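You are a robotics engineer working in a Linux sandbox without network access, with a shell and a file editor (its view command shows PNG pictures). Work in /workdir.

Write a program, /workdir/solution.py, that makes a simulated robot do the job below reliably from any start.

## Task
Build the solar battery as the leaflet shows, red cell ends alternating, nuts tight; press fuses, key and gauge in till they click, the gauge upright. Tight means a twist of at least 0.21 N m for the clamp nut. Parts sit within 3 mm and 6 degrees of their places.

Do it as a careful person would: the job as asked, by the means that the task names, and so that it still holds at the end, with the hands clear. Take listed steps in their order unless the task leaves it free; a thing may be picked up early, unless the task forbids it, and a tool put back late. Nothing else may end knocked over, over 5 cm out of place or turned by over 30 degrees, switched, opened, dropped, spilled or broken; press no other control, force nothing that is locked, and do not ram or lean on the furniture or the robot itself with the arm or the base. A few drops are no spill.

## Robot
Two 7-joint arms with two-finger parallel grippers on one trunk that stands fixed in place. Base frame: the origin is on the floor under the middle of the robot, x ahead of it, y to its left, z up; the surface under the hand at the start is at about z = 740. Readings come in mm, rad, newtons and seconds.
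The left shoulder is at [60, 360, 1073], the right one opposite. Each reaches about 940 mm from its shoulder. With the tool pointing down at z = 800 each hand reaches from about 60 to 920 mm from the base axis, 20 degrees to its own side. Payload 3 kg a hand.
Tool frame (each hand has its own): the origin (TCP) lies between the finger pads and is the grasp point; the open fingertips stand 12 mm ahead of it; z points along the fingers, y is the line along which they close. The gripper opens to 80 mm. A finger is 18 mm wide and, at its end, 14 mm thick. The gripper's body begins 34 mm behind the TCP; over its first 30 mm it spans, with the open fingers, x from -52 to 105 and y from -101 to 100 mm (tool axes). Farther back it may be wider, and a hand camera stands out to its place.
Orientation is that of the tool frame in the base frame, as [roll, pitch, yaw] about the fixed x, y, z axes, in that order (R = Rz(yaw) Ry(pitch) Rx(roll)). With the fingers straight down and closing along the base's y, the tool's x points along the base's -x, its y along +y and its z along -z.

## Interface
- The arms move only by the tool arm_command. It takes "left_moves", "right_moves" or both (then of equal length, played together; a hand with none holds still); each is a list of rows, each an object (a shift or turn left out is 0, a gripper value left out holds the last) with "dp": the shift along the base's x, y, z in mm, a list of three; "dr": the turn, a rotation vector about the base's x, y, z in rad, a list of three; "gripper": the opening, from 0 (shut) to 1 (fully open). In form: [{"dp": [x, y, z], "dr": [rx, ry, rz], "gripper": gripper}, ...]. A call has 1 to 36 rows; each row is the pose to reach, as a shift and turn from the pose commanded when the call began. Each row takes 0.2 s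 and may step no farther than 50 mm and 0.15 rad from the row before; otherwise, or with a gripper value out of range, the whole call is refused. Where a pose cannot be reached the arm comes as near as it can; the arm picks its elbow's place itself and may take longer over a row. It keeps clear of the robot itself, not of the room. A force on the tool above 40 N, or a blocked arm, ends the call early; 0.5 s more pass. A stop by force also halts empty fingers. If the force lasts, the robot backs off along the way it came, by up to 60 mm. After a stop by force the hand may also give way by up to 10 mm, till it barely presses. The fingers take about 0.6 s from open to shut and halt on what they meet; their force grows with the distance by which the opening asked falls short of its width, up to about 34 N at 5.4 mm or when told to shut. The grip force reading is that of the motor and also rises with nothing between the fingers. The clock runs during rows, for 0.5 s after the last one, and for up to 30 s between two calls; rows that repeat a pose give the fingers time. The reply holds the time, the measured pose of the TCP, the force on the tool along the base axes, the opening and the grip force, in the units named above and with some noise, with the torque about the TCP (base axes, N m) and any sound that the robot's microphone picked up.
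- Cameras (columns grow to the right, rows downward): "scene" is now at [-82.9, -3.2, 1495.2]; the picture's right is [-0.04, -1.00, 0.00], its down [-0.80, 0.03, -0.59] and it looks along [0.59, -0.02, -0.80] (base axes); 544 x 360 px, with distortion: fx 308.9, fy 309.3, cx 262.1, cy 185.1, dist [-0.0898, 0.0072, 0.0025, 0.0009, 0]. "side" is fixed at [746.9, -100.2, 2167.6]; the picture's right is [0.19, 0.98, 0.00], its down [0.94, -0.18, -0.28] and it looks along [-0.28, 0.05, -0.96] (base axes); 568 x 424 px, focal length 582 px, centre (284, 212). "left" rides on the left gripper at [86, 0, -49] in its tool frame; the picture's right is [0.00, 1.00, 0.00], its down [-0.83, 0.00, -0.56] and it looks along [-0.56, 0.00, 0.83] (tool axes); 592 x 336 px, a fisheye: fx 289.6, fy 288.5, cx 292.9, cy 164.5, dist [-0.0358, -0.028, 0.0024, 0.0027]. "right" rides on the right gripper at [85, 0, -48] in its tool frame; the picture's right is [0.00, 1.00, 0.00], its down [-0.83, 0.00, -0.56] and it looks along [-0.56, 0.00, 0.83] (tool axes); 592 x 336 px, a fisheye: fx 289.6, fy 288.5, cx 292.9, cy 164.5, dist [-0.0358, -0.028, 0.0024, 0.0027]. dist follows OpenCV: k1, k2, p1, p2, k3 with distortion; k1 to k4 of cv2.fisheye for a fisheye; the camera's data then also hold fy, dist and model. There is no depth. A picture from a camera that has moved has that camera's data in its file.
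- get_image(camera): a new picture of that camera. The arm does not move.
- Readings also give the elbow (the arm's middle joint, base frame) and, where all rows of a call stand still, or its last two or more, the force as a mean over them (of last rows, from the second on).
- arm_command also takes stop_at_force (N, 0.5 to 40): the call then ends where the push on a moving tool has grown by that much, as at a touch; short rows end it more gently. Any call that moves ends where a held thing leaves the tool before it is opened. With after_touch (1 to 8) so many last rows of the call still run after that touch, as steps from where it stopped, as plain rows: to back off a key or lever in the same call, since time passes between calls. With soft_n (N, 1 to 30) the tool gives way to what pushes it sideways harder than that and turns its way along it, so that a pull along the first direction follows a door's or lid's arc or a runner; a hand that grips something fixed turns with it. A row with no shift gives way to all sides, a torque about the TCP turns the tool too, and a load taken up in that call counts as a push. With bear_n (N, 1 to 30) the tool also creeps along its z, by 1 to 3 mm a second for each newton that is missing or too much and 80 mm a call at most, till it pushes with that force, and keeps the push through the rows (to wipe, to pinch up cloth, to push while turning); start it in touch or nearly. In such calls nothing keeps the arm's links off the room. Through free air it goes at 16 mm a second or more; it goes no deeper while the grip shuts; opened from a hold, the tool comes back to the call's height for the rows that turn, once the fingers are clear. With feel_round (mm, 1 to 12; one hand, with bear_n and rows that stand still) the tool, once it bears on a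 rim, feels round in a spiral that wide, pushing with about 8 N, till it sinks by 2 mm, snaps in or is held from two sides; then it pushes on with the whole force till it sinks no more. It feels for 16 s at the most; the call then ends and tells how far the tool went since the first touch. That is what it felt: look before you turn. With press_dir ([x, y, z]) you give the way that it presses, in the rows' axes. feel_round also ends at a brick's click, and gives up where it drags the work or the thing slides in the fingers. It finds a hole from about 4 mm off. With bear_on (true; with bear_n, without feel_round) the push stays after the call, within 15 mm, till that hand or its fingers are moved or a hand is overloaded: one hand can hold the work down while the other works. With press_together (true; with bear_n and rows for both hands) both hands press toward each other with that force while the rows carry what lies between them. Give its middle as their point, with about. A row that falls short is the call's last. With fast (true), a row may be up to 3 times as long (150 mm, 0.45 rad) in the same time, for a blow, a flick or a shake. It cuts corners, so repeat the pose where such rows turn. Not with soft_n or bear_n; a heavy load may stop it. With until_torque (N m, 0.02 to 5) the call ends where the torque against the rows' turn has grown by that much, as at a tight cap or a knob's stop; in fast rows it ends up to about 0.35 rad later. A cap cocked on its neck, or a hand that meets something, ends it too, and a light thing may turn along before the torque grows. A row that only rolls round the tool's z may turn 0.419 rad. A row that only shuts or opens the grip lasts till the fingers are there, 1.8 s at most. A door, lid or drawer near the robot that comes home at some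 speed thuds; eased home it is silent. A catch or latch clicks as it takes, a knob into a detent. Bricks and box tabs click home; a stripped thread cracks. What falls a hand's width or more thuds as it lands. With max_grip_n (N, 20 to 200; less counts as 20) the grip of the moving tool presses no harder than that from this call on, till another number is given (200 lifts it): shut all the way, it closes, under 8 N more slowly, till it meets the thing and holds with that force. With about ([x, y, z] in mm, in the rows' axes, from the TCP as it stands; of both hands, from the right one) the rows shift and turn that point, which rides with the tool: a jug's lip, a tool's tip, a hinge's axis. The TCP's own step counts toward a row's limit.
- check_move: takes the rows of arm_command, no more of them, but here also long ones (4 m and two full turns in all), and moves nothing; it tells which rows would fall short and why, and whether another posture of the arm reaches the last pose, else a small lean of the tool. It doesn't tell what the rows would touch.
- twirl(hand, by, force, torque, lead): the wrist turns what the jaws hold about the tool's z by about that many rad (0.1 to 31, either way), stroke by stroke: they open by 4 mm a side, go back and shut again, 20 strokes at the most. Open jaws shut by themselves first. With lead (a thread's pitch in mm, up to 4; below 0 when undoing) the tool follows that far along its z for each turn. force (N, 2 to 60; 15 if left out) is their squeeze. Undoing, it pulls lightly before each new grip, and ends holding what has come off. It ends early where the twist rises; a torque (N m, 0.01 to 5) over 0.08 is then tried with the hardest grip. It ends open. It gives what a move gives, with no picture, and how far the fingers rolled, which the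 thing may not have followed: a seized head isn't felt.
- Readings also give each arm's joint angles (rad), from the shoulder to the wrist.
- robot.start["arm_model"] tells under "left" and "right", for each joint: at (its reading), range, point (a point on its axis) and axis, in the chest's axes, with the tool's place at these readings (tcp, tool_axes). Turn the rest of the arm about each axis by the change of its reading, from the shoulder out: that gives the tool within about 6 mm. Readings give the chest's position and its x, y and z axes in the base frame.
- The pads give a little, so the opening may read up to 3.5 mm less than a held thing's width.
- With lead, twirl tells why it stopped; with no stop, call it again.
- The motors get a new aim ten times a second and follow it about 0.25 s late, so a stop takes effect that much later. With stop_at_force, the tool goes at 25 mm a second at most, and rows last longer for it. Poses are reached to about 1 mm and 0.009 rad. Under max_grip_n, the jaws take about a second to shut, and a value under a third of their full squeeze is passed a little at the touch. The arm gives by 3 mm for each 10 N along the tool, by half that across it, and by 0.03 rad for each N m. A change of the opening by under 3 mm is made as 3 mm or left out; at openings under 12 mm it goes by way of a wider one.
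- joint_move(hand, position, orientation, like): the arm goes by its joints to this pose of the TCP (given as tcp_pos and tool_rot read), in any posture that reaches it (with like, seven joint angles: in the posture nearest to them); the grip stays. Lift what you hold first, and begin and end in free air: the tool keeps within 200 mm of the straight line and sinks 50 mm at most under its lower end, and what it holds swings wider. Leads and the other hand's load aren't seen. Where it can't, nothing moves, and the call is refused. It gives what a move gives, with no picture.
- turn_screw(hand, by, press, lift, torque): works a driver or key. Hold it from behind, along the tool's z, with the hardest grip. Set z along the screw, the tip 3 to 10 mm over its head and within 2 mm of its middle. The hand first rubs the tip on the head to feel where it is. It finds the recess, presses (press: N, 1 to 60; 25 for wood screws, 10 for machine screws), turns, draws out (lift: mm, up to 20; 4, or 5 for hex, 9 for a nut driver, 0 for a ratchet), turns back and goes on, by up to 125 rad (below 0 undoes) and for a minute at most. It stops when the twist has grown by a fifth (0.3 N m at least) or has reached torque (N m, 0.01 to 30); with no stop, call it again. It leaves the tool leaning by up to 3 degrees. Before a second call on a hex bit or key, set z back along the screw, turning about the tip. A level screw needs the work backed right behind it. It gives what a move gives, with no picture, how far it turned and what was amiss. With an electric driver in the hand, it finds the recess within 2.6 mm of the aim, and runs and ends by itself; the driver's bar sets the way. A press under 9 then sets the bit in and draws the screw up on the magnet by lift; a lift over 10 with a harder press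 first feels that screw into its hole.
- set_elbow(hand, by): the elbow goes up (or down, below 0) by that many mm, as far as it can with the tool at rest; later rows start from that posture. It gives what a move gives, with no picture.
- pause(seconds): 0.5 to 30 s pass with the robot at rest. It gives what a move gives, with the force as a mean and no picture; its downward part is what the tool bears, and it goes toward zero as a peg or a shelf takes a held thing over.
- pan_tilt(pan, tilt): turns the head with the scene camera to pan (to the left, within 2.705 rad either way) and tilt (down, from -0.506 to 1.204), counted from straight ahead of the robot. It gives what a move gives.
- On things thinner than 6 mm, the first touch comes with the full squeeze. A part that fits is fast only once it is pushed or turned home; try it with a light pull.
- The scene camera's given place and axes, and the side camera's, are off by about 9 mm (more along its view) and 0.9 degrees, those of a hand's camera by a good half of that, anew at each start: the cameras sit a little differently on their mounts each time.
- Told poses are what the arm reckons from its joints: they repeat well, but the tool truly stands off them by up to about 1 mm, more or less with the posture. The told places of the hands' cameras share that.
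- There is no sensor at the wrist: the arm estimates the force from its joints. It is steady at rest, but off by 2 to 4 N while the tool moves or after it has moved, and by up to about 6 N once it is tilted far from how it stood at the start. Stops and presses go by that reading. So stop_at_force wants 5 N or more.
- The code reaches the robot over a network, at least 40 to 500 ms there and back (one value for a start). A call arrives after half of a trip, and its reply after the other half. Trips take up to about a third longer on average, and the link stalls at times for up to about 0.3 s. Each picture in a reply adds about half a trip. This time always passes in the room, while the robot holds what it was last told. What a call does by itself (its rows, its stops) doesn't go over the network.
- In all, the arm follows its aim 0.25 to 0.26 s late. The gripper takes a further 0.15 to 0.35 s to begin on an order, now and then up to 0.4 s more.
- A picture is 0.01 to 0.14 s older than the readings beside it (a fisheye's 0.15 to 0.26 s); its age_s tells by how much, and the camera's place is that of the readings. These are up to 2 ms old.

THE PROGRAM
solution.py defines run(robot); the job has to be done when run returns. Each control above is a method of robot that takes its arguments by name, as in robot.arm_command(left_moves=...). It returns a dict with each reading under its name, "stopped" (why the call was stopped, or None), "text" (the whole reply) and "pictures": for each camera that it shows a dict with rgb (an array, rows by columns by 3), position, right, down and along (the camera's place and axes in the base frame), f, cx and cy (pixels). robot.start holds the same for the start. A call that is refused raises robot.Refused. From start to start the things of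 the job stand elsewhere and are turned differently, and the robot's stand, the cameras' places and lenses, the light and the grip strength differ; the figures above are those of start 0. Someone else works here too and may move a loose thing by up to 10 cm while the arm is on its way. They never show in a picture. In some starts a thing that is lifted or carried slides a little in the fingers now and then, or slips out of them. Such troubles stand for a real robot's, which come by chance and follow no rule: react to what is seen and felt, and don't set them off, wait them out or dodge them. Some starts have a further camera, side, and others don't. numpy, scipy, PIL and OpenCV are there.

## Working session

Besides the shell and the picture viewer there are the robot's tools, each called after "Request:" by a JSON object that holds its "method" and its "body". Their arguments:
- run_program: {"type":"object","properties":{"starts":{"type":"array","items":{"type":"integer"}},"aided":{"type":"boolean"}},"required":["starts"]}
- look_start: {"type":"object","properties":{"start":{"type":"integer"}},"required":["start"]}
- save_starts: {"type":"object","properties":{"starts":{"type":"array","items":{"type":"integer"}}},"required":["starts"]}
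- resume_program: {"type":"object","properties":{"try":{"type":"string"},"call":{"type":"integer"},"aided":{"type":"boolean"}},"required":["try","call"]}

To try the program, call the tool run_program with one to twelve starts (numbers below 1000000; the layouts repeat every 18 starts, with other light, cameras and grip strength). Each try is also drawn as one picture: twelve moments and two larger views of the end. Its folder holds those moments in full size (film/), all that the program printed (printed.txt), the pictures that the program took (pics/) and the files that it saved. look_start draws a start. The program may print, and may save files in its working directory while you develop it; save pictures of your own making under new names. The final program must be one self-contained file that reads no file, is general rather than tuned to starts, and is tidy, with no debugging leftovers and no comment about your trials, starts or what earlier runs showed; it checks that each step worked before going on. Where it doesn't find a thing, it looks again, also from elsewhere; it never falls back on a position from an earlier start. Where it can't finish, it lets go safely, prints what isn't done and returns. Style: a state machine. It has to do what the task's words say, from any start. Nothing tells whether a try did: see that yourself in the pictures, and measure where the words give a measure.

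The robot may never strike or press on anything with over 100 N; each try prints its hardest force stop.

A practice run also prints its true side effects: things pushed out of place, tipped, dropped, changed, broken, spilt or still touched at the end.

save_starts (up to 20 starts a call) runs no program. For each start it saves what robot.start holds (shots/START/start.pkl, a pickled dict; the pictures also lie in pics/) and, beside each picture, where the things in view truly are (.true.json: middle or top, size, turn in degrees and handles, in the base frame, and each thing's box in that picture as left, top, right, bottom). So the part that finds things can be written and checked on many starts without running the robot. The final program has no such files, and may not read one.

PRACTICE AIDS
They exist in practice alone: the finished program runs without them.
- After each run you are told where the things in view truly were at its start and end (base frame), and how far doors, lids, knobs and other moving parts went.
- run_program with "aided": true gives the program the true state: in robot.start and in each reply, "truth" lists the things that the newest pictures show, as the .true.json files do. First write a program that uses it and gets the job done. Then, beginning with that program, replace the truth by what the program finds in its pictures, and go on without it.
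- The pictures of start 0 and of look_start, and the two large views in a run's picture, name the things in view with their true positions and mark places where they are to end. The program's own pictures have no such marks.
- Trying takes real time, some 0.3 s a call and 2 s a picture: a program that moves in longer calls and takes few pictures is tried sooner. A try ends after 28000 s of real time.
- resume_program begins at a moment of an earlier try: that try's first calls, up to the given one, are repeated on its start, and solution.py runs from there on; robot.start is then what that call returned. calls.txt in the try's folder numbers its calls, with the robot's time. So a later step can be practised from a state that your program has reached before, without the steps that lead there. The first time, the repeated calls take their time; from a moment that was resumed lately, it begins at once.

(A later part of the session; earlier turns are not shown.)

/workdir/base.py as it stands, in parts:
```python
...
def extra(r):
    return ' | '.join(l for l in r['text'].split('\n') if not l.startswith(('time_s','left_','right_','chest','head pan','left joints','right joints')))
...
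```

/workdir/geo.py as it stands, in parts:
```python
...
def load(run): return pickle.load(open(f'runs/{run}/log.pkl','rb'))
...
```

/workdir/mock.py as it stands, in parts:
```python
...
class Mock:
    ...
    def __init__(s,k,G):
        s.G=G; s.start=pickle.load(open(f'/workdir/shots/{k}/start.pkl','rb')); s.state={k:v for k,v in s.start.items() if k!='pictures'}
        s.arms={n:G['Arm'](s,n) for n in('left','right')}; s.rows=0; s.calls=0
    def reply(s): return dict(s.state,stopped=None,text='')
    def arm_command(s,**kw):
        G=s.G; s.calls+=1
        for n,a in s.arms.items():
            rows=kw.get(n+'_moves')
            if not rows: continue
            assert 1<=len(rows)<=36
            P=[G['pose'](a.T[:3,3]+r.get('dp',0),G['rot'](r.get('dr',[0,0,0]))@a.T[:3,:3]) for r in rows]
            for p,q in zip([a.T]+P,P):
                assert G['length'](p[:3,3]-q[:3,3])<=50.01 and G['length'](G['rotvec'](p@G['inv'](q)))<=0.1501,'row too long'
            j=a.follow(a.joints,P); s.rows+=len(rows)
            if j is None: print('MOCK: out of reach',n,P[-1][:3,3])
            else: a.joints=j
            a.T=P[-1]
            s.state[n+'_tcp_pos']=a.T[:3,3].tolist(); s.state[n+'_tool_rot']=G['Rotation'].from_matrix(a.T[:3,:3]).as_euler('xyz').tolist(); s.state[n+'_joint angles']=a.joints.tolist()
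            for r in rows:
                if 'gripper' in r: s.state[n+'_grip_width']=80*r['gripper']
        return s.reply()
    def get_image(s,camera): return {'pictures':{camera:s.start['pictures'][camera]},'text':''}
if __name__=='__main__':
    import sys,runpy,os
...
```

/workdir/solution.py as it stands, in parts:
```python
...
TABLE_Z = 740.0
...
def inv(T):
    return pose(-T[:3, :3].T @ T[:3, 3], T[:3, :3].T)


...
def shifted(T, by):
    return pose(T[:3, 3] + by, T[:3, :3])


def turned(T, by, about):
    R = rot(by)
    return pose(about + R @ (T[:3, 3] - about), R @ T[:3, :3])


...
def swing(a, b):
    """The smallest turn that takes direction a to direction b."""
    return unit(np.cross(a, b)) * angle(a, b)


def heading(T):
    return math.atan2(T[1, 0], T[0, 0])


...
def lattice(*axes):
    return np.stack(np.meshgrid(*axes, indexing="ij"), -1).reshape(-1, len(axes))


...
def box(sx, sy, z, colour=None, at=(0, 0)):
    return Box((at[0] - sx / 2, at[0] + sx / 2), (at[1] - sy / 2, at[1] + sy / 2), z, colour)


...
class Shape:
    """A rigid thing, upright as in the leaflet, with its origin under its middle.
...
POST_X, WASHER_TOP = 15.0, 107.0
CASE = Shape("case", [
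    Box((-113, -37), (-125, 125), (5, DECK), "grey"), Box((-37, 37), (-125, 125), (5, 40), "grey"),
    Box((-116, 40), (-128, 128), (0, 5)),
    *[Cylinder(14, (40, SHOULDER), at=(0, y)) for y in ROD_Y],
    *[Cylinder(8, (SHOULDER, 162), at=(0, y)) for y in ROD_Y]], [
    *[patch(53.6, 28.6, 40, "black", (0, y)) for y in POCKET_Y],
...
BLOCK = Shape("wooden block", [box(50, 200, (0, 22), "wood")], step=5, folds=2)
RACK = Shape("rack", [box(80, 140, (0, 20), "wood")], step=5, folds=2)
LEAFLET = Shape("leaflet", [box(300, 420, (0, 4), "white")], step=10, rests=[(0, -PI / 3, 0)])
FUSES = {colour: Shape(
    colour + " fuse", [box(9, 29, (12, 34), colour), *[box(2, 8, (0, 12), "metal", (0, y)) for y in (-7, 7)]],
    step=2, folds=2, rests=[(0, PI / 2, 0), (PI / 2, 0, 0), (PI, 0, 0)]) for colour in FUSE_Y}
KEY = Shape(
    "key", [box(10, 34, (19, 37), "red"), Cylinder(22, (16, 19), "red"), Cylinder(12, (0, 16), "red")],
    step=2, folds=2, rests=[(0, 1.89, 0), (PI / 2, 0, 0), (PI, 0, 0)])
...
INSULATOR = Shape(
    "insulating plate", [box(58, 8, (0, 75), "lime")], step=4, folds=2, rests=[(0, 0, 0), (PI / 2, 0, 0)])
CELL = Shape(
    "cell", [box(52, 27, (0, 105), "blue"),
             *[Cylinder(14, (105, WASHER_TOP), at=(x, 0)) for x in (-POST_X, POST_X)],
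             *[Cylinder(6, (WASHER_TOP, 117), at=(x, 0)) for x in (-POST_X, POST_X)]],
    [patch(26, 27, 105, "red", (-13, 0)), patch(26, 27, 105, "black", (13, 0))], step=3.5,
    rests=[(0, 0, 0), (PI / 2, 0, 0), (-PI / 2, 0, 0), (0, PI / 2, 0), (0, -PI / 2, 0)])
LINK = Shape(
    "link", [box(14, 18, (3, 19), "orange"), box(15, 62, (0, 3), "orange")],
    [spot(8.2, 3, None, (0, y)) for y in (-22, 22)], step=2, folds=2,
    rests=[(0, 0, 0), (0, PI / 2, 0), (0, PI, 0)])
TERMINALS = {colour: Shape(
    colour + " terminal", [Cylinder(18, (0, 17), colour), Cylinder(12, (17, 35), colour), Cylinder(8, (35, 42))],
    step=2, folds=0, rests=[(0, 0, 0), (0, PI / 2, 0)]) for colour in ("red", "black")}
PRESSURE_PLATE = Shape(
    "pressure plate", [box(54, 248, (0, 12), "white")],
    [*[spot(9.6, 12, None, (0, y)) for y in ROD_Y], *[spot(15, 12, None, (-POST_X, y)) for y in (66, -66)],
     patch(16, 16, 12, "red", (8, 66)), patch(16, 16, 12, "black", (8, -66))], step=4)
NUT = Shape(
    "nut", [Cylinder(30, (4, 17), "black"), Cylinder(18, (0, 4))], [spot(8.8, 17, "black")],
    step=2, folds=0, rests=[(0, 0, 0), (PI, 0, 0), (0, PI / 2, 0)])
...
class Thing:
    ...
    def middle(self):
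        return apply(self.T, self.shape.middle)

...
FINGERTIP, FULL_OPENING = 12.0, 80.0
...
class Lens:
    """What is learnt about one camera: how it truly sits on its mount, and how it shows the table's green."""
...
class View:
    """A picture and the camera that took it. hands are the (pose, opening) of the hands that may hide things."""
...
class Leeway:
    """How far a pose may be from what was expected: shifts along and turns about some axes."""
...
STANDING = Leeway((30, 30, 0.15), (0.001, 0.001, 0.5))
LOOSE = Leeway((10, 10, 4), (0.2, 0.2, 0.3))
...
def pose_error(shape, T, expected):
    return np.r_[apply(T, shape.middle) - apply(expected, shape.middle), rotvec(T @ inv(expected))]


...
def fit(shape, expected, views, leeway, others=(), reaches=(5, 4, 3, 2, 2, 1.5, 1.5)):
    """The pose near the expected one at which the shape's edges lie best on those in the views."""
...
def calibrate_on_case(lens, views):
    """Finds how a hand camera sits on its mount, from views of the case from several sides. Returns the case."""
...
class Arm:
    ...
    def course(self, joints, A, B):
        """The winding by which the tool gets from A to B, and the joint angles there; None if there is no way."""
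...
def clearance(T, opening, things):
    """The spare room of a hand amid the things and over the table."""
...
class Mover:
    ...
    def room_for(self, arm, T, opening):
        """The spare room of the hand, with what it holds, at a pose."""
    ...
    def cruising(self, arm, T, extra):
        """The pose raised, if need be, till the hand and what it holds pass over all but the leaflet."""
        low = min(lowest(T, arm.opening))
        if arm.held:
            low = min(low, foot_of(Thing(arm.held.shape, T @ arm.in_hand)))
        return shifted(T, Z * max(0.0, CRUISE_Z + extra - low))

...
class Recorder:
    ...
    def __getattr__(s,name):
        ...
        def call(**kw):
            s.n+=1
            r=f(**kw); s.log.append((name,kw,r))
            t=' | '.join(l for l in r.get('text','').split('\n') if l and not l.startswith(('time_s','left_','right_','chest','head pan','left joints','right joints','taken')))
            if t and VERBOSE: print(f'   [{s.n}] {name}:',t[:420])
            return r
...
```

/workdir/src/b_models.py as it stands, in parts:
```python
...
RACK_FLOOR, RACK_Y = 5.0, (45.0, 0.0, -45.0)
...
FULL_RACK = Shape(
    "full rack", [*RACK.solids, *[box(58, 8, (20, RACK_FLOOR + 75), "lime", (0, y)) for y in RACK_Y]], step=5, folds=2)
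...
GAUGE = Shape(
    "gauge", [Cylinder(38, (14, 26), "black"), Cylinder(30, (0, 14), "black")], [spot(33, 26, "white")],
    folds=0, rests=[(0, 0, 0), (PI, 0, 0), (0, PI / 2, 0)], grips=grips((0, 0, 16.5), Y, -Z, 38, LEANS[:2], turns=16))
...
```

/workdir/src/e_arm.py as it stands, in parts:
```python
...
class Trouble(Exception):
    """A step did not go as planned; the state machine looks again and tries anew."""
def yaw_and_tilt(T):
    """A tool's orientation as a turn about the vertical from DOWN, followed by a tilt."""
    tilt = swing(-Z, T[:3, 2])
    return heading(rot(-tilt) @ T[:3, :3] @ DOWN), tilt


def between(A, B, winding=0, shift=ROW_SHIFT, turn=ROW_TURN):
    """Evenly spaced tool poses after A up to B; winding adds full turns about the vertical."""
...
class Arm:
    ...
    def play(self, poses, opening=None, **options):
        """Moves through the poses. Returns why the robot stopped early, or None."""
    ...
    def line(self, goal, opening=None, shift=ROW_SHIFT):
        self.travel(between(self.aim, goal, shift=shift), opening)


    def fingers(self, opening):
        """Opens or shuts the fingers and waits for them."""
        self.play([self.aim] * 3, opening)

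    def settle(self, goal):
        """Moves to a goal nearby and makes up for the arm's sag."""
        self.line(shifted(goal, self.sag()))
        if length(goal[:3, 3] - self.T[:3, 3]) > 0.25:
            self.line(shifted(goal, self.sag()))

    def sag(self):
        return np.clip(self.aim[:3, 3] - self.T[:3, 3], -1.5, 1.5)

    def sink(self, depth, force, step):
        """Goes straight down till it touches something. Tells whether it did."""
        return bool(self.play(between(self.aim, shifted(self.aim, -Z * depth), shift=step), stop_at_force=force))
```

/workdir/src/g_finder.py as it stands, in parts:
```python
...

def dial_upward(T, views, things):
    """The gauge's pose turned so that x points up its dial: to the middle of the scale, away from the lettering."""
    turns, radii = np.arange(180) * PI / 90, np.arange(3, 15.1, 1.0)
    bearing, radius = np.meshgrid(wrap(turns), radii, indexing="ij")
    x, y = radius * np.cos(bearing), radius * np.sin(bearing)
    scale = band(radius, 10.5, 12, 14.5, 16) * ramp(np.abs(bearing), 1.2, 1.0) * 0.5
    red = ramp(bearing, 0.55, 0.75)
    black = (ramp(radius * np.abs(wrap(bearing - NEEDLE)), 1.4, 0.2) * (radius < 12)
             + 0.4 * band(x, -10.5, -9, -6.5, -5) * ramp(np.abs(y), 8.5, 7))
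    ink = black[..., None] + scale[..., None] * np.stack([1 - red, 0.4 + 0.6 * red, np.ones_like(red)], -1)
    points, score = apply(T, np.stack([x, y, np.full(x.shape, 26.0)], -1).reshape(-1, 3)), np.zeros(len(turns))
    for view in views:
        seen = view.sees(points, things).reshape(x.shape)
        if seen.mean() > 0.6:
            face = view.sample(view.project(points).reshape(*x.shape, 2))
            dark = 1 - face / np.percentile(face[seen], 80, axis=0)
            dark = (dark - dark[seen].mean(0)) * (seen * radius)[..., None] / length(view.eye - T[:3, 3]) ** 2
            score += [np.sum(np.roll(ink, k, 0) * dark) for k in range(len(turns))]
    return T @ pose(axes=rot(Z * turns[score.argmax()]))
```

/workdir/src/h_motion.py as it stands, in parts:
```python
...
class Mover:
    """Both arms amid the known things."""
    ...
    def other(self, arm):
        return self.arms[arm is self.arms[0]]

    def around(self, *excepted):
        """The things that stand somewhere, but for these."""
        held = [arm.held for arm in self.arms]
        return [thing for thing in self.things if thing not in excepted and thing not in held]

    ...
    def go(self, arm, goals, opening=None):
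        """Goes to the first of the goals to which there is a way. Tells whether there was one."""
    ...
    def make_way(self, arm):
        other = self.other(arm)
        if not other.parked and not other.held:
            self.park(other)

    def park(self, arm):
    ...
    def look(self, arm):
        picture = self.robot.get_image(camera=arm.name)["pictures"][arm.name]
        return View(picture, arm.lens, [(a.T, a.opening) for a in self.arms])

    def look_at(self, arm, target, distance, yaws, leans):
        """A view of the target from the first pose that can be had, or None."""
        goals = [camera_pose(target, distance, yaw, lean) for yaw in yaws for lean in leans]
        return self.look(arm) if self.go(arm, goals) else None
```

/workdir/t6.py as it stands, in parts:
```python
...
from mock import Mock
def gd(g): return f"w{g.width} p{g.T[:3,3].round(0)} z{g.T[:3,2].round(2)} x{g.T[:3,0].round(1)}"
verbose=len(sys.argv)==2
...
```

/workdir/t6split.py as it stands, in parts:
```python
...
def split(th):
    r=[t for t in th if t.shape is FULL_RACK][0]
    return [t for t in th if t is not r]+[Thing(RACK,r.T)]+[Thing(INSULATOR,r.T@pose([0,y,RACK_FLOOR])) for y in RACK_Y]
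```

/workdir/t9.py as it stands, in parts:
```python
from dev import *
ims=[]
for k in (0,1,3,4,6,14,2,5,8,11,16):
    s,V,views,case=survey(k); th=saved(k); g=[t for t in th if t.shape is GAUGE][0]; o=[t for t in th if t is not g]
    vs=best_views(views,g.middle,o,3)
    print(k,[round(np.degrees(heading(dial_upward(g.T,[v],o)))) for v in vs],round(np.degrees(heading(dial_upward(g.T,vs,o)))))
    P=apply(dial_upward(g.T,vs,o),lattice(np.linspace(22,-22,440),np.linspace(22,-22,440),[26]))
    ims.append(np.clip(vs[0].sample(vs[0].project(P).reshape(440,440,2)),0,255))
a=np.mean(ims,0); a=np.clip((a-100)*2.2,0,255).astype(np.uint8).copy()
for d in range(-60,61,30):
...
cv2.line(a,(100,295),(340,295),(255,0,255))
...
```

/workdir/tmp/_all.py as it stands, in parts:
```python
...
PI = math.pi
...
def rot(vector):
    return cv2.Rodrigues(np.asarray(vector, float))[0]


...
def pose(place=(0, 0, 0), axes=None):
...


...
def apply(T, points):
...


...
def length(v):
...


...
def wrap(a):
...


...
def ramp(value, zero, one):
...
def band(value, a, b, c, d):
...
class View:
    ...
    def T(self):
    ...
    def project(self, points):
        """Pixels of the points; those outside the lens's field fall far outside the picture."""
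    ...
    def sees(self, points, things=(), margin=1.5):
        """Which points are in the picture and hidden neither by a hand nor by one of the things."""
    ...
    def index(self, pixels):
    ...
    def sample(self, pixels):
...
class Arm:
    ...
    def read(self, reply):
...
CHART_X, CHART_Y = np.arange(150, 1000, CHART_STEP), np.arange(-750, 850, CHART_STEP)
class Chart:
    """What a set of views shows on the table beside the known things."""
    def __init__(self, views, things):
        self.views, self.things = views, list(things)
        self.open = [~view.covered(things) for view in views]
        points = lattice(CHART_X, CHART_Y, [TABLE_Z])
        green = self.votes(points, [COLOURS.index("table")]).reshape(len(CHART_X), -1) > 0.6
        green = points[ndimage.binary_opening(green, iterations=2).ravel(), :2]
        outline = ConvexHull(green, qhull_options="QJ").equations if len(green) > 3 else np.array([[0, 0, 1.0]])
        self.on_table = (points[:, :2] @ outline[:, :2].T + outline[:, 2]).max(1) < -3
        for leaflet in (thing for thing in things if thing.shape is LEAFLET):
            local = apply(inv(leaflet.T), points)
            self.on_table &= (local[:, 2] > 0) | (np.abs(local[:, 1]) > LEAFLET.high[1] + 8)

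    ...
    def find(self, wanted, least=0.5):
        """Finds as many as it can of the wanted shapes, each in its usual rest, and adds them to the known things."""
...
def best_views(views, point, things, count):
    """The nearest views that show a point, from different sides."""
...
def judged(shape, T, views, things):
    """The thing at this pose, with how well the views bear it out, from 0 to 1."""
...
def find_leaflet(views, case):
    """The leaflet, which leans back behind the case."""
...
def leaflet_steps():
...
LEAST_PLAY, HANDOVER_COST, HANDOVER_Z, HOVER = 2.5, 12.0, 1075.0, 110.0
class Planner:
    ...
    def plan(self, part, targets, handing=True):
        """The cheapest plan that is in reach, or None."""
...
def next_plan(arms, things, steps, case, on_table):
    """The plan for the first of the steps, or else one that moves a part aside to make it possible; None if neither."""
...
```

View /workdir/tmp/a.png

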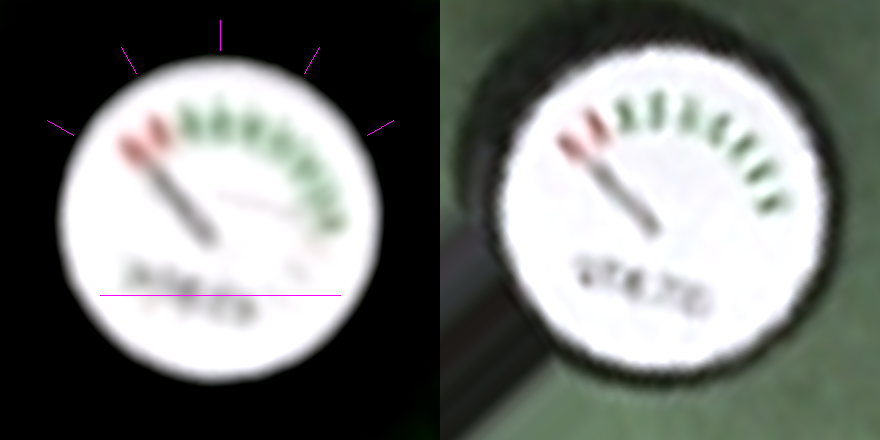

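```bash
cd /workdir; export OMP_NUM_THREADS=1 OPENBLAS_NUM_THREADS=1; python3 - <<'E'
s=open('src/g_finder.py').read()
s=s[:s.index('def dial_upward')]+'''def dial_ink(x, y):
    """How much red, green and blue the print takes from the gauge's dial: ticks, needle and lettering."""
    radius, bearing = np.hypot(x + 1.8, y), np.arctan2(y, x + 1.8)
    ticks = sum(ramp(radius * np.abs(bearing - tick), 1.8, 0) for tick in np.linspace(-PI / 3, PI / 3, 9))
    ticks, red = ticks * band(radius, 9.4, 11, 13, 14.6), bearing > 0.65
    black = (ramp(radius * np.abs(wrap(bearing - PI / 3)), 1.8, 0) * ramp(radius, 11, 9.4)
             + 0.5 * band(x, -10, -8.5, -6.5, -5) * ramp(np.abs(y), 8, 6.5))
    return black[..., None] + ticks[..., None] * np.where(red[..., None], [-0.5, 1.5, 1.5], [1.3, 0.2, 1.1])


def dial_upward(T, views, things):
    """The gauge's pose turned so that x points up its dial: to the middle of the scale, away from the lettering."""
    turns = np.radians(np.arange(360))
    bearing, radius = np.meshgrid(turns, np.arange(2, 14, 0.5), indexing="ij")
    x, y = radius * np.cos(bearing), radius * np.sin(bearing)
    ink, score = dial_ink(x, y), np.zeros(len(turns))
    points = apply(T, np.stack([x, y, np.full(x.shape, GAUGE.high[2])], -1).reshape(-1, 3))
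    for view in views:
        seen = view.sees(points, things).reshape(x.shape)
        if seen.mean() > 0.6:
            face = view.sample(view.project(points).reshape(*x.shape, 2))
            dark = 1 - face / np.percentile(face[seen], 80, axis=0)
            dark = (dark - dark[seen].mean(0)) * (seen * radius)[..., None] / length(view.eye - T[:3, 3]) ** 2
            score += [np.sum(np.roll(ink, k, 0) * dark) for k in range(len(turns))]
    return T @ pose(axes=rot(Z * turns[score.argmax()]))
'''
open('src/g_finder.py','w').write(s)
E
sed -i '/^NEEDLE = 0.92/d' src/b_models.py; python3 t9.py
```

```text
0 [104, 104, 102] 104
1 [82, 84, 84] 83
3 [58, 56, 56] 57
4 [-127, -128, -125] -127
6 [-146, -143, -147] -145
14 [162, 152, 152] 159
2 [-58, -58, -53] -57
5 [-27, -25, -21] -26
8 [176, 168, 171] 174
11 [164, 164, 160] 163
16 [-171, -177, -178] -176
```

View /workdir/tmp/a.png

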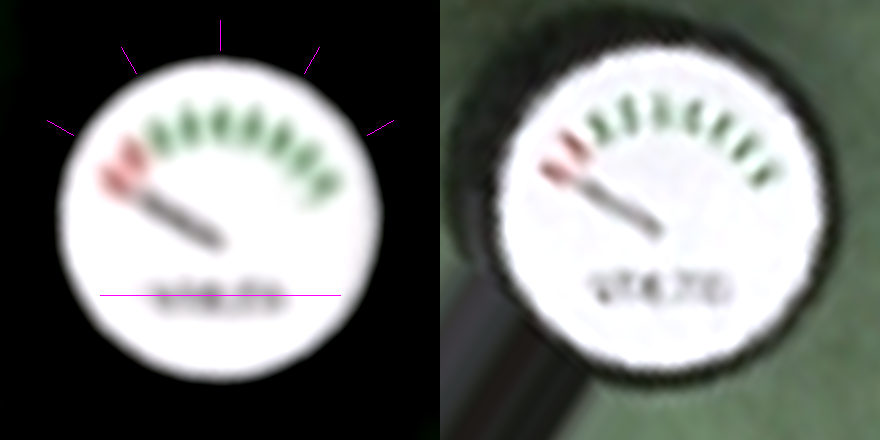

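```bash
cd /workdir; export OMP_NUM_THREADS=1 OPENBLAS_NUM_THREADS=1; cat runs/008_start3/calls.txt | head -8; cat runs/008_start3/pics/003_right.json; head -c 1500 runs/008_start3/printed.txt; python3 - <<'E'
import pickle
L=pickle.load(open('runs/008_start3/rec.pkl','rb'))
for i in (1,3):
    print(L[i][0],{k:(v if k!='pictures' else list(v)) for k,v in L[i][2].items()})
E
du -sh runs; df -h /workdir | tail -1
```

```text
1 2.6 s arm_command
2 5.0 s arm_command
3 5.0 s get_image
4 6.9 s arm_command
5 6.9 s get_image
6 8.8 s arm_command
7 8.8 s get_image
8 11.1 s arm_command
{"position": [314.0, -289.8, 1034.3], "right": [-0.0039, 1.0, -0.0019], "down": [0.9891, 0.0041, 0.1473], "along": [0.1473, -0.0013, -0.9891], "f": 289.6, "cx": 292.9, "cy": 164.5, "fy": 288.5, "dist": [-0.0358, -0.028, 0.0024, 0.0027], "model": "fisheye", "age_s": 0.26}cpu 3.58008984
arm_command {'stopped': None, 'text': "time_s: 2.6\nleft_tcp_pos: [419.4, 591.3, 1080.4]\nleft_tool_rot: [3.141, 0.0, 3.14]\nleft_contact_force: [-0.7, -2.5, -1.3]\nleft_mean force: [-0.98, -2.15, -1.24]\nleft_torque: [0.25, 0.02, -0.1]\nleft_grip_width: 80.0\nleft_grip_force: 0.1\nleft_joint angles: [-0.424, -0.374, -0.136, 2.436, -0.056, 1.077, -0.525]\nleft_elbow: [20.0, 353.8, 1397.0]\nright_tcp_pos: [407.6, -41.1, 1089.4]\nright_tool_rot: [-3.142, 0.0, -3.14]\nright_contact_force: [0.5, -0.7, 0.5]\nright_mean force: [0.51, -0.62, 0.49]\nright_torque: [0.21, 0.05, -0.01]\nright_grip_width: 80.0\nright_grip_force: 0.1\nright_joint angles: [0.569, -0.244, 0.162, 2.288, 0.045, 1.094, 0.705]\nright_elbow: [54.9, -346.9, 1398.9]\nleft joints allow a turn about the tool's z of: [3.84, -2.793]\nchest position: [-0.1, -0.0, 1073.0]\nchest axes: [[1.0, 0.0001, 0.0], [-0.0001, 1.0, 0.0], [0.0, 0.0, 1.0]]\nhead pan, tilt: [0.208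, 0.892]", 'time_s': 2.6, 'left_tcp_pos': [419.4, 591.3, 1080.4], 'left_tool_rot': [3.141, 0.0, 3.14], 'left_contact_force': [-0.7, -2.5, -1.3], 'left_mean force': [-0.98, -2.15, -1.24], 'left_torque': [0.25, 0.02, -0.1], 'left_grip_width': 80.0, 'left_grip_force': 0.1, 'left_joint angles': [-0.424, -0.374, -0.136, 2.436, -0.056, 1.077, -0.525], 'left_elbow': [20.0, 353.8, 1397.0], 'right_tcp_pos': [407.6, -41.1, 1089.4], 'right_tool_rot': [-3.142, 0.0, -3.14], 'right_contact_force': [0.5, -0.7, 0.5], 'right_mean force': [0.51, -0.62, 0.49], 'right_torque': [0.21, 0.05, -0.01], 'right_grip_width': 80.0, 'right_grip_force': 0.1, 'right_joint angles': [0.569, -0.244, 0.162, 2.288, 0.045, 1.094, 0.705], 'right_elbow': [54.9, -346.9, 1398.9], "left joints allow a turn about the tool's z of": [3.84, -2.793], 'chest position': [-0.1, -0.0, 1073.0], 'chest axes': [[1.0, 0.0001, 0.0], [-0.0001, 1.0, 0.0], [0.0, 0.0, 1.0]], 'head pan, tilt': [0.208, 0.892], 'pictures': []}
get_image {'stopped': None, 'text': 'taken', 'taken': '', 'pictures': ['right']}
476M	runs
/dev/vda        252G  2.0G   80G   3% /
```

```bash
cd /workdir; export OMP_NUM_THREADS=1 OPENBLAS_NUM_THREADS=1; cat > src/j_job.py <<'E'


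# ---------------------------------------------------------------- the job

SURVEY_SPOTS = [(-200, 400), (-40, 400), (130, 400), (130, 140), (-40, 140), (-200, 140)]
CASE_VIEWS = [(290, 0.9, 0.55), (290, 0.0, 0.7), (270, -1.2, 0.35), (250, -2.5, 0.2)]
NEAR = Leeway((6, 6, 2), (0.01, 0.01, 0.15))
SIGHTED = Leeway((4, 4, 2), (0.004, 0.004, 0.03))


class Job(Mover):
    """The state machine. Each state is a method that returns the next one."""

    def __init__(self, robot):
        super().__init__(robot)
        self.steps, self.views = leaflet_steps(), []
        self.case = self.step = self.plan = self.on_table = None

    def run(self, state):
        while state:
            state = state()

    def find_case(self):
        T = find_case(View(self.robot.start["pictures"]["scene"], Lens()))
        self.case = Thing(CASE, pose([*T[:2, 3], TABLE_Z], rot(Z * heading(T))))
        behind = Shape("room for the leaflet", [box(300, 600, (0, 4), "white")], step=10)
        self.things = [self.case, Thing(behind, self.case.T @ pose([225, 0, 130], LEAFLET.rests[0]))]
        return self.survey

    def survey(self):
        views = []
        for arm in self.arms:
            own = [self.look_at(arm, apply(self.case.T, [x, arm.side * y, 0]), 300,
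                                (0, -0.5 * arm.side, 0.5 * arm.side), (0.15, 0.35, 0.55, 0.75)) for x, y in SURVEY_SPOTS]
            own += [self.look_at(arm, apply(self.case.T, [-40, 0, 35]), distance, arm.side * yaw * np.array([1, 0.8, 0.6]),
                                 (lean, lean + 0.2, lean - 0.2)) for distance, yaw, lean in CASE_VIEWS]
            own = [view for view in own if view]
            self.case.T = calibrate_on_case(arm.lens, own[-7:]).T
            views += own
        self.case.T = fit(CASE, shifted(self.case.T, Z * (TABLE_Z - self.case.T[2, 3])), views, STANDING, reaches=(3, 2, 1.5))
        chart = Chart(views, [self.case, find_leaflet(views, self.case)])
        chart.find([PRESSURE_PLATE, FULL_RACK, BLOCK] + [CELL] * 4)
        chart.find([LINK] * 3 + [GAUGE, KEY, NUT, NUT, *FUSES.values()])
        chart.find(list(TERMINALS.values()))
        self.things, self.on_table = chart.things, chart.on_table
        for thing in list(self.things):
            if thing.shape is FULL_RACK:
                thing.shape = RACK
                self.things += [Thing(INSULATOR, thing.T @ pose([0, y, RACK_FLOOR])) for y in RACK_Y]
            if thing.shape is GAUGE:
                others = self.around(thing)
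                thing.T = dial_upward(thing.T, best_views(views, thing.middle, others, 4), others)
        return self.choose

    def choose(self):
        todo = [step for step in self.steps if not step.part]
        if not todo:
            return self.finish
        self.step = todo[0]
        self.plan = next_plan(self.arms, self.things, todo, self.case, self.on_table)
        return self.approach

    def widest(self, T, width, things):
        """How far the fingers can open round a part of this width."""
        plays = [play for play in (9, 6, 4) if clearance(T, width + 2 * play, things) >= 1]
        return min(width + 2 * max(plays, default=LEAST_PLAY), FULL_OPENING)

    def approach(self):
        arm, part, grip = self.plan.lifter, self.plan.part, self.plan.lift_grip
        opening = self.widest(part.T @ grip.T, grip.width, self.around(part))
        if not self.go(arm, [shifted(part.T @ grip.T, Z * HOVER)], opening):
            raise Trouble(f"no way to the {part.shape.name}")
        self.views = [self.look(arm)]
        return self.grasp

    def sight(self, part, leeway):
        others = self.around(part)
        part.T = fit(part.shape, part.T, self.views, leeway, others, (6, 5, 4, 3, 2, 2, 1.5))
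        if part.shape is GAUGE:
            part.T = dial_upward(part.T, self.views, others)

    def close_in(self, arm, part, grip, leeway):
        """Lets the open hand down round a part, looking at it on the way, and shuts the fingers."""
        self.sight(part, leeway)
        arm.line(shifted(part.T @ grip.T, Z * 40))
        self.views.append(self.look(arm))
        self.sight(part, leeway)
        goal = shifted(part.T @ grip.T, arm.sag())
        arm.line(shifted(goal, Z * 36))
        if arm.play(between(arm.aim, goal, shift=4.5) + [goal], stop_at_force=8):
            raise Trouble(f"the {arm.name} hand met something on its way to the {part.shape.name}")
        self.views.append(self.look(arm))
        self.sight(part, leeway)
        arm.fingers(0)
        if not -4 < arm.opening - grip.width < 1.5:
            raise Trouble(f"the fingers did not close on the {part.shape.name}")
        return squared(inv(arm.T) @ part.T, grip)

    def grasp(self):
        arm, part = self.plan.lifter, self.plan.part
        arm.held, arm.in_hand = part, self.close_in(arm, part, self.plan.lift_grip, NEAR)
        self.look(arm)
        arm.line(shifted(arm.aim, Z * HOVER), shift=25)
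        return self.carry if self.plan.meeting is None else self.hand_over

    def hand_over(self):
        giver, taker, part, grip = self.plan.lifter, self.plan.setter, self.plan.part, self.plan.set_grip
        if not self.go(giver, [self.plan.meeting @ inv(giver.in_hand)]):
            raise Trouble("no way to the meeting place")
        self.look(giver)
        if not self.go(taker, [shifted(part.T @ grip.T, Z * 90)], grip.width + 10):
            raise Trouble("no way to the meeting place")
        self.views, giver.held = [self.look(taker)], None
        taker.held, taker.in_hand = part, self.close_in(taker, part, grip, Leeway((4, 4, 4), (0.05, 0.05, 0.05)))
        self.look(taker)
        giver.fingers(self.plan.lift_grip.width + 10)
        giver.line(giver.aim @ pose(-Z * 70), shift=20)
        self.look(giver)
        self.look(taker)
        self.park(giver)
        return self.carry

    def target(self):
        """The place to which the part goes, as the working hand's camera sees it."""
        return self.frame @ inv(self.case.T) @ self.plan.target

    def carry(self):
        arm, part, step = self.plan.setter, self.plan.part, self.step
        fitting = part.shape is step.shape and length(self.plan.target[:3, 3] - apply(self.case.T, step.place[:3, 3])) < 1
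        if not self.go(arm, [shifted(self.plan.target @ inv(arm.in_hand), Z * (70 + step.entry * fitting))]):
            raise Trouble(f"no way to the place of the {part.shape.name}")
        self.views = [self.look(arm)]
        return self.insert if fitting else self.put_down

    def put_down(self):
        arm = self.plan.setter
        arm.line(shifted(self.plan.target @ inv(arm.in_hand), Z * 8), shift=25)
        arm.sink(12, 6, 1.5)
        self.release(arm)
        self.views = [self.look(arm)]
        return self.choose

    def release(self, arm):
        part, width = arm.held, self.plan.set_grip.width
        arm.held = None
        arm.fingers(self.widest(arm.T, width, self.around(part)))
        arm.line(shifted(arm.aim, Z * 75), shift=20)

    def seat(self):
        """The step's place, as the newest views show it."""
        others = [thing for thing in self.things if thing is not self.case]
        frame = fit(CASE, self.case.T, self.views, SIGHTED, others, (5, 4, 3, 2, 2, 1.5))
        seat = frame @ inv(self.case.T) @ self.plan.target
        if self.step.shape is LINK or self.step.shape in TERMINALS.values():
            posts = []
            for cell in (thing for thing in self.things if thing.shape is CELL):
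                if abs(cell.T[1, 3] - seat[1, 3]) < 33:
                    T = fit(CELL, frame @ inv(self.case.T) @ cell.T, self.views, Leeway((1, 1, 1), (0.01, 0.01, 0.02)),
                            [thing for thing in self.things if thing is not cell], (4, 3, 2, 2, 1.5))
                    both = apply(T, [(x, 0, WASHER_TOP) for x in (-POST_X, POST_X)])
                    posts.append(both[length(both - seat[:3, 3]).argmin()])
            seat = pose(np.mean(posts, 0), seat[:3, :3])
        return seat

    def insert(self):
        arm, part, step = self.plan.setter, self.plan.part, self.step
        arm.line(shifted(self.seat() @ inv(arm.in_hand), Z * (step.entry + 18)), shift=25)
        self.views.append(self.look(arm))
        seat = self.seat()
        goal = seat @ inv(arm.in_hand)
        arm.settle(shifted(goal, Z * (step.entry + 4)))
        self.look(arm)

        def height():
            return arm.T[2, 3] - goal[2, 3]

        arm.sink(step.entry + 7, 7, 2)
        note("sunk", height(), arm.T[:3, 3] - goal[:3, 3], arm.force)
        if height() > step.entry - 3 and step.ending != "screw":
            arm.play([arm.aim] * 3, bear_n=10, feel_round=3, press_dir=[0, 0, -1])
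            note("felt", height(), arm.T[:3, 3] - goal[:3, 3], arm.force)
        if step.ending == "click":
            arm.play([arm.aim] * 8, bear_n=28, press_dir=[0, 0, -1])
            note("pressed", height(), arm.T[:3, 3] - goal[:3, 3], arm.force)
        self.look(arm)
        if step.ending == "screw":
            return self.tighten
        self.release(arm)
        return self.check

    def tighten(self):
        return None

    def check(self):
        arm, part = self.plan.setter, self.plan.part
        self.views = [self.look(arm)]
        seat = self.seat()
        T = fit(part.shape, seat, self.views, LOOSE, self.around(part))
        note("check", pose_error(part.shape, T, seat), judged(part.shape, T, self.views, self.around(part)).quality)
        part.T, part.fitted, self.step.part = self.plan.target, True, part
        return self.choose

    def finish(self):
        for arm in self.arms:
            self.park(arm)


def squared(in_hand, grip):
    """A part's pose in the hand once the pads have turned it square and pushed it to the middle."""
    in_hand = turned(in_hand, swing(in_hand[:3, :3] @ grip.T[:3, 1], Y), apply(in_hand, grip.T[:3, 3]))
    return shifted(in_hand, -Y * apply(in_hand, grip.T[:3, 3])[1])


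def run(robot):
    job = Job(robot)
    job.run(job.find_case)
E
cat > devrun.py <<'E'

# ================= development only =================
import pickle as _pk, time as _tm, traceback as _tb, base64 as _b64, zlib as _zl
np.set_printoptions(precision=2,suppress=True,linewidth=170)
SNAP=None; STOP_AFTER=99; OFFLINE=False
_ALL=[FULL_RACK,CASE,BLOCK,RACK,LEAFLET,KEY,GAUGE,INSULATOR,CELL,LINK,PRESSURE_PLATE,NUT,*FUSES.values(),*TERMINALS.values()]
def note(*a): print('   ',*[round(x,2) if isinstance(x,float) else x for x in a])
class Recorder:
    def __init__(s,robot,start=None,n=0):
        s._r=robot; s.start=dict(start or {},**robot.start); s.Refused=robot.Refused; s.n=s.n0=n; s.log=[('start',{},s.strip(s.start))]; s.snaps={}; s.events=[]
    def strip(s,r): return {k:({c:{a:b for a,b in p.items() if a!='rgb'} for c,p in v.items()} if k=='pictures' else v) for k,v in r.items()}
    def __getattr__(s,name):
        if name.startswith('_'): raise AttributeError(name)
        f=getattr(s._r,name)
        def call(**kw):
            s.n+=1
            r=f(**kw); s.log.append((name,kw,s.strip(r)))
            t=' | '.join(l for l in r.get('text','').split('\n') if l and not l.startswith(('time_s','left_','right_','chest','head pan','left joints','right joints','taken')))
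            if t: print(f'      [{s.n}] {name}:',t[:500])
            return r
        return call
    def dump(s):
        if not OFFLINE: _pk.dump(dict(log=s.log,snaps=s.snaps,n0=s.n0,events=s.events),open('rec.pkl','wb'))
def snapshot(j):
    ix=lambda t:None if t is None or t not in j.things else j.things.index(t)
    return dict(n=j.robot.n,start={k:v for k,v in j.robot.start.items() if k!='pictures'},things=[(t.shape.name,t.T.copy(),t.fitted) for t in j.things],
      steps=[(ix(s.part),s.troubles) for s in j.steps],on_table=np.packbits(j.on_table),
      arms=[dict(mount=a.lens.mount,greens=list(a.lens.greens),aim=a.aim,ready=a.ready,parked=a.parked,T=a.T,joints=a.joints,opening=a.opening) for a in j.arms])
def restore(j,d):
    by={s.name:s for s in _ALL}
    j.things=[Thing(by[n],T,f) for n,T,f in d['things']]; j.case=j.things[0]; j.on_table=np.unpackbits(d['on_table'])[:len(CHART_X)*len(CHART_Y)]>0
    for s,(i,t) in zip(j.steps,d['steps']): s.part=None if i is None else j.things[i]; s.troubles=t
    for a,e in zip(j.arms,d['arms']):
        a.lens.mount=e['mount']; a.lens.greens=list(e['greens'])
        for k in ('aim','ready','parked','T','joints','opening'): setattr(a,k,e[k])
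def _wrap(name):
    f=getattr(Job,name)
    def g(j):
        if name=='choose':
            j.robot.snaps[j.robot.n]=snapshot(j)
            if sum(s.part is not None for s in j.steps)>=STOP_AFTER: print('STOP at call',j.robot.n); return None
        n=j.robot.n; r=f(j)
        if name=='choose' and j.plan and r==j.approach:
            p=j.plan; gd=lambda g:f"w{g.width} p{g.T[:3,3].round(0)} z{g.T[:3,2].round(2)}"
            print(f'@{n} {p.part.shape.name} at {p.part.middle.round(0)} {p.lifter.name} {gd(p.lift_grip)}'+('' if p.meeting is None else ' > '+gd(p.set_grip))+f' to {p.target[:3,3].round(0)} yaw {yaw_and_tilt(p.target@p.set_grip.T)[0]:.1f} cpu {_tm.process_time():.0f}')
        return r
    g.__name__=name; setattr(Job,name,g)
_wrap('choose')
_look=Mover.look
def _dev_look(j,arm):
    v=_look(j,arm); v.n=j.robot.n
    j.robot.events.append((v.n,arm.name,[(t.shape.name,t.T.copy()) for t in j.things],[(a.T,a.opening) for a in j.arms],arm.lens.mount.copy(),list(arm.lens.greens)))
    return v
Mover.look=_dev_look
_sight=Job.sight
def _dev_sight(j,part,leeway):
    T=part.T; _sight(j,part,leeway); e=pose_error(part.shape,part.T,T)
    note('sight',j.views[-1].n,e[:3],np.degrees(e[3:]).round(1),judged(part.shape,part.T,j.views[-1:],j.around(part)).quality)
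Job.sight=_dev_sight
def run(robot):
    d=SNAP and _pk.loads(_zl.decompress(_b64.b64decode(SNAP)))
    robot=Recorder(robot,d and d['start'],d['n'] if d else 0)
    try:
        job=Job(robot)
        if d: restore(job,d)
        job.run(job.choose if d else job.find_case)
    except Exception: print(_tb.format_exc()[-1500:])
    finally:
        robot.dump(); print('calls',robot.n,'cpu',round(_tm.process_time()))
E
cat > build.py <<'E'
"""build.py [dev] [snap=RUN:CALL] [stop=N] [extra.py]"""
import glob,sys,pickle,base64,zlib
src=''.join(open(f).read() for f in sorted(glob.glob('/workdir/src/*.py')))
for a in sys.argv[1:]:
    if a=='dev': src+=open('/workdir/devrun.py').read()
    elif a.startswith('snap='):
        run,n=a[5:].split(':'); d=pickle.load(open(glob.glob(f'/workdir/runs/{run}*/rec.pkl')[0],'rb'))['snaps'][int(n)]
        src+='\nSNAP=%r\n'%base64.b64encode(zlib.compress(pickle.dumps(d))).decode()
    elif a.startswith('stop='): src+='\nSTOP_AFTER=%s\n'%a[5:]
    else: src+=open(a).read()
open('/workdir/solution.py','w').write(src)
compile(src,'solution.py','exec')
E
cat > smoke.py <<'E'
"""runs the built solution on the kinematic mock, with the survey's result taken from tmp/things{k}.pkl"""
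import sys,pickle,os,numpy as np
from mock import Mock
G={'__name__':'solution'}; import types; mod=types.ModuleType('solution'); sys.modules['solution']=mod; G=mod.__dict__
exec(compile(open('/workdir/solution.py').read(),'solution.py','exec'),G); G['OFFLINE']=True; globals().update({k:v for k,v in G.items() if not k.startswith('__')})
G['fit']=lambda shape,T,*a,**k:T
G['dial_upward']=lambda T,*a:T
G['note']=lambda *a:None
for k in map(int,sys.argv[1:]):
    m=Mock(k,G); by={s.name:s for s in _ALL}
    def survey(j):
        th=[Thing(by[n],T) for n,T,q in pickle.load(open(f'tmp/things{k}.pkl','rb'))]; r=[t for t in th if t.shape is FULL_RACK][0]; r.shape=RACK
        j.things=th+[Thing(INSULATOR,r.T@pose([0,y,RACK_FLOOR])) for y in RACK_Y]; j.case=th[0]; m.job=j
        g=lattice(CHART_X,CHART_Y); j.on_table=(g[:,0]>240)&(g[:,0]<950)&(g[:,1]>-600)&(g[:,1]<700)
        return j.choose
    Job.survey=survey
    run(m); print('start',k,'calls',m.calls,'rows',m.rows)
E
python3 - <<'E'
s=open('mock.py').read()
s=s.replace("""                if 'gripper' in r: s.state[n+'_grip_width']=80*r['gripper']
""","""                if 'gripper' in r:
                    p=s.job.plan if hasattr(s,'job') else None
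                    s.state[n+'_grip_width']=80*r['gripper'] or (p.lift_grip if p.lifter.name==n else p.set_grip).width-1
""")
open('mock.py','w').write(s)
def sub(f,a,b):
    s=open(f).read(); assert a in s,(f,a); open(f,'w').write(s.replace(a,b))
sub('src/j_job.py','''    def target(self):
        """The place to which the part goes, as the working hand's camera sees it."""
        return self.frame @ inv(self.case.T) @ self.plan.target

''','')
sub('src/e_arm.py',"shift=shift), opening)\n\n\n","shift=shift), opening)\n\n")
sub('src/h_motion.py',"if not other.parked and not other.held:","if not other.parked and not other.held:")
E
python3 build.py dev; time python3 smoke.py 0
```

```text
@0 red fuse at [ 585. -473.  744.] right w29 p[-11.   0.  14.] z[0.96 0.   0.3 ] > w9 p[ 0. -1. 33.] z[ 0.    0.43 -0.9 ] to [440.  98. 760.] yaw -1.6 cpu 2
@39 blue fuse at [ 390. -248.  744.] right w29 p[-11.   0.  17.] z[0.96 0.   0.3 ] > w9 p[ 0.  0. 30.] z[ 0.  0. -1.] to [440.  52. 760.] yaw -1.6 cpu 3
MOCK: out of reach right [ 389.67 -248.18  865.37]
Traceback (most recent call last):
  File "solution.py", line 1803, in run
    job.run(job.choose if d else job.find_case)
    ~~~~~~~^^^^^^^^^^^^^^^^^^^^^^^^^^^^^^^^^^^^
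  File "solution.py", line 1546, in run
    state = state()
  File "solution.py", line 1634, in hand_over
    raise Trouble("no way to the meeting place")
solution.Trouble: no way to the meeting place

calls 50 cpu 3
start 0 calls 30 rows 241
real	0m3.143s
user	0m3.046s
sys	0m0.105s
```

```bash
cd /workdir; export OMP_NUM_THREADS=1 OPENBLAS_NUM_THREADS=1; sed -i "s/; s.rows=0; s.calls=0/; s.rows=0; s.calls=0\n        for a in s.arms.values(): a.limits=a.limits+[-0.1,0.1]/" mock.py; time python3 smoke.py 0 | cut -c1-150
```

```text
@0 red fuse at [ 585. -473.  744.] right w29 p[-11.   0.  14.] z[0.96 0.   0.3 ] > w9 p[ 0. -1. 33.] z[ 0.    0.43 -0.9 ] to [440.  98. 760.] yaw -1.6
@39 blue fuse at [ 390. -248.  744.] right w29 p[-11.   0.  17.] z[0.96 0.   0.3 ] > w9 p[ 0.  0. 30.] z[ 0.  0. -1.] to [440.  52. 760.] yaw -1.6 cpu
Traceback (most recent call last):
  File "solution.py", line 1803, in run
    job.run(job.choose if d else job.find_case)
    ~~~~~~~^^^^^^^^^^^^^^^^^^^^^^^^^^^^^^^^^^^^
  File "solution.py", line 1546, in run
    state = state()
  File "solution.py", line 1634, in hand_over
    raise Trouble("no way to the meeting place")
solution.Trouble: no way to the meeting place

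calls 50 cpu 3
start 0 calls 30 rows 241
real	0m3.025s
user	0m2.917s
sys	0m0.116s
```

```bash
cd /workdir; export OMP_NUM_THREADS=1 OPENBLAS_NUM_THREADS=1; sed -n 1632,1634p solution.py; cat > x_dbg.py <<'E'

_route=Mover.route
def _r(j,arm,goal,opening):
    r=_route(j,arm,goal,opening)
    if r is None:
        print('NO ROUTE',arm.name,arm.aim[:3,3],arm.joints,'->',goal[:3,3],yaw_and_tilt(goal),'room there',j.room_for(arm,goal,opening),'here',j.room_for(arm,arm.aim,arm.opening))
        a,b=j.cruising(arm,arm.aim,0),j.cruising(arm,goal,0); c=arm.course(arm.joints,arm.aim,a); print(' up',a[:3,3],c)
        if c:
            c=arm.course(c[1],a,b); print(' across',c)
            if c: print(np.round([j.room_for(arm,T,arm.opening) for T in between(a,b,c[0])]))
    return r
Mover.route=_r
E
python3 build.py dev x_dbg.py; python3 smoke.py 0 | cut -c1-250
```

```text
        giver, taker, part, grip = self.plan.lifter, self.plan.setter, self.plan.part, self.plan.set_grip
        if not self.go(giver, [self.plan.meeting @ inv(giver.in_hand)]):
            raise Trouble("no way to the meeting place")
@0 red fuse at [ 585. -473.  744.] right w29 p[-11.   0.  14.] z[0.96 0.   0.3 ] > w9 p[ 0. -1. 33.] z[ 0.    0.43 -0.9 ] to [440.  98. 760.] yaw -1.6 cpu 2
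@39 blue fuse at [ 390. -248.  744.] right w29 p[-11.   0.  17.] z[0.96 0.   0.3 ] > w9 p[ 0.  0. 30.] z[ 0.  0. -1.] to [440.  52. 760.] yaw -1.6 cpu 2
NO ROUTE right [ 389.67 -248.18  865.37] [ 0.53 -0.14 -0.12  2.93  0.97  0.22 -1.67] -> [ 426.02  -10.23 1075.  ] (1.2, array([ 1.74, -0.68,  0.  ])) room there 20.0 here 20.0
 up [ 389.67 -248.18  935.48] None
Traceback (most recent call last):
  File "solution.py", line 1803, in run
    job.run(job.choose if d else job.find_case)
    ~~~~~~~^^^^^^^^^^^^^^^^^^^^^^^^^^^^^^^^^^^^
  File "solution.py", line 1546, in run
    state = state()
  File "solution.py", line 1634, in hand_over
    raise Trouble("no way to the meeting place")
solution.Trouble: no way to the meeting place

calls 50 cpu 3
start 0 calls 30 rows 241
```

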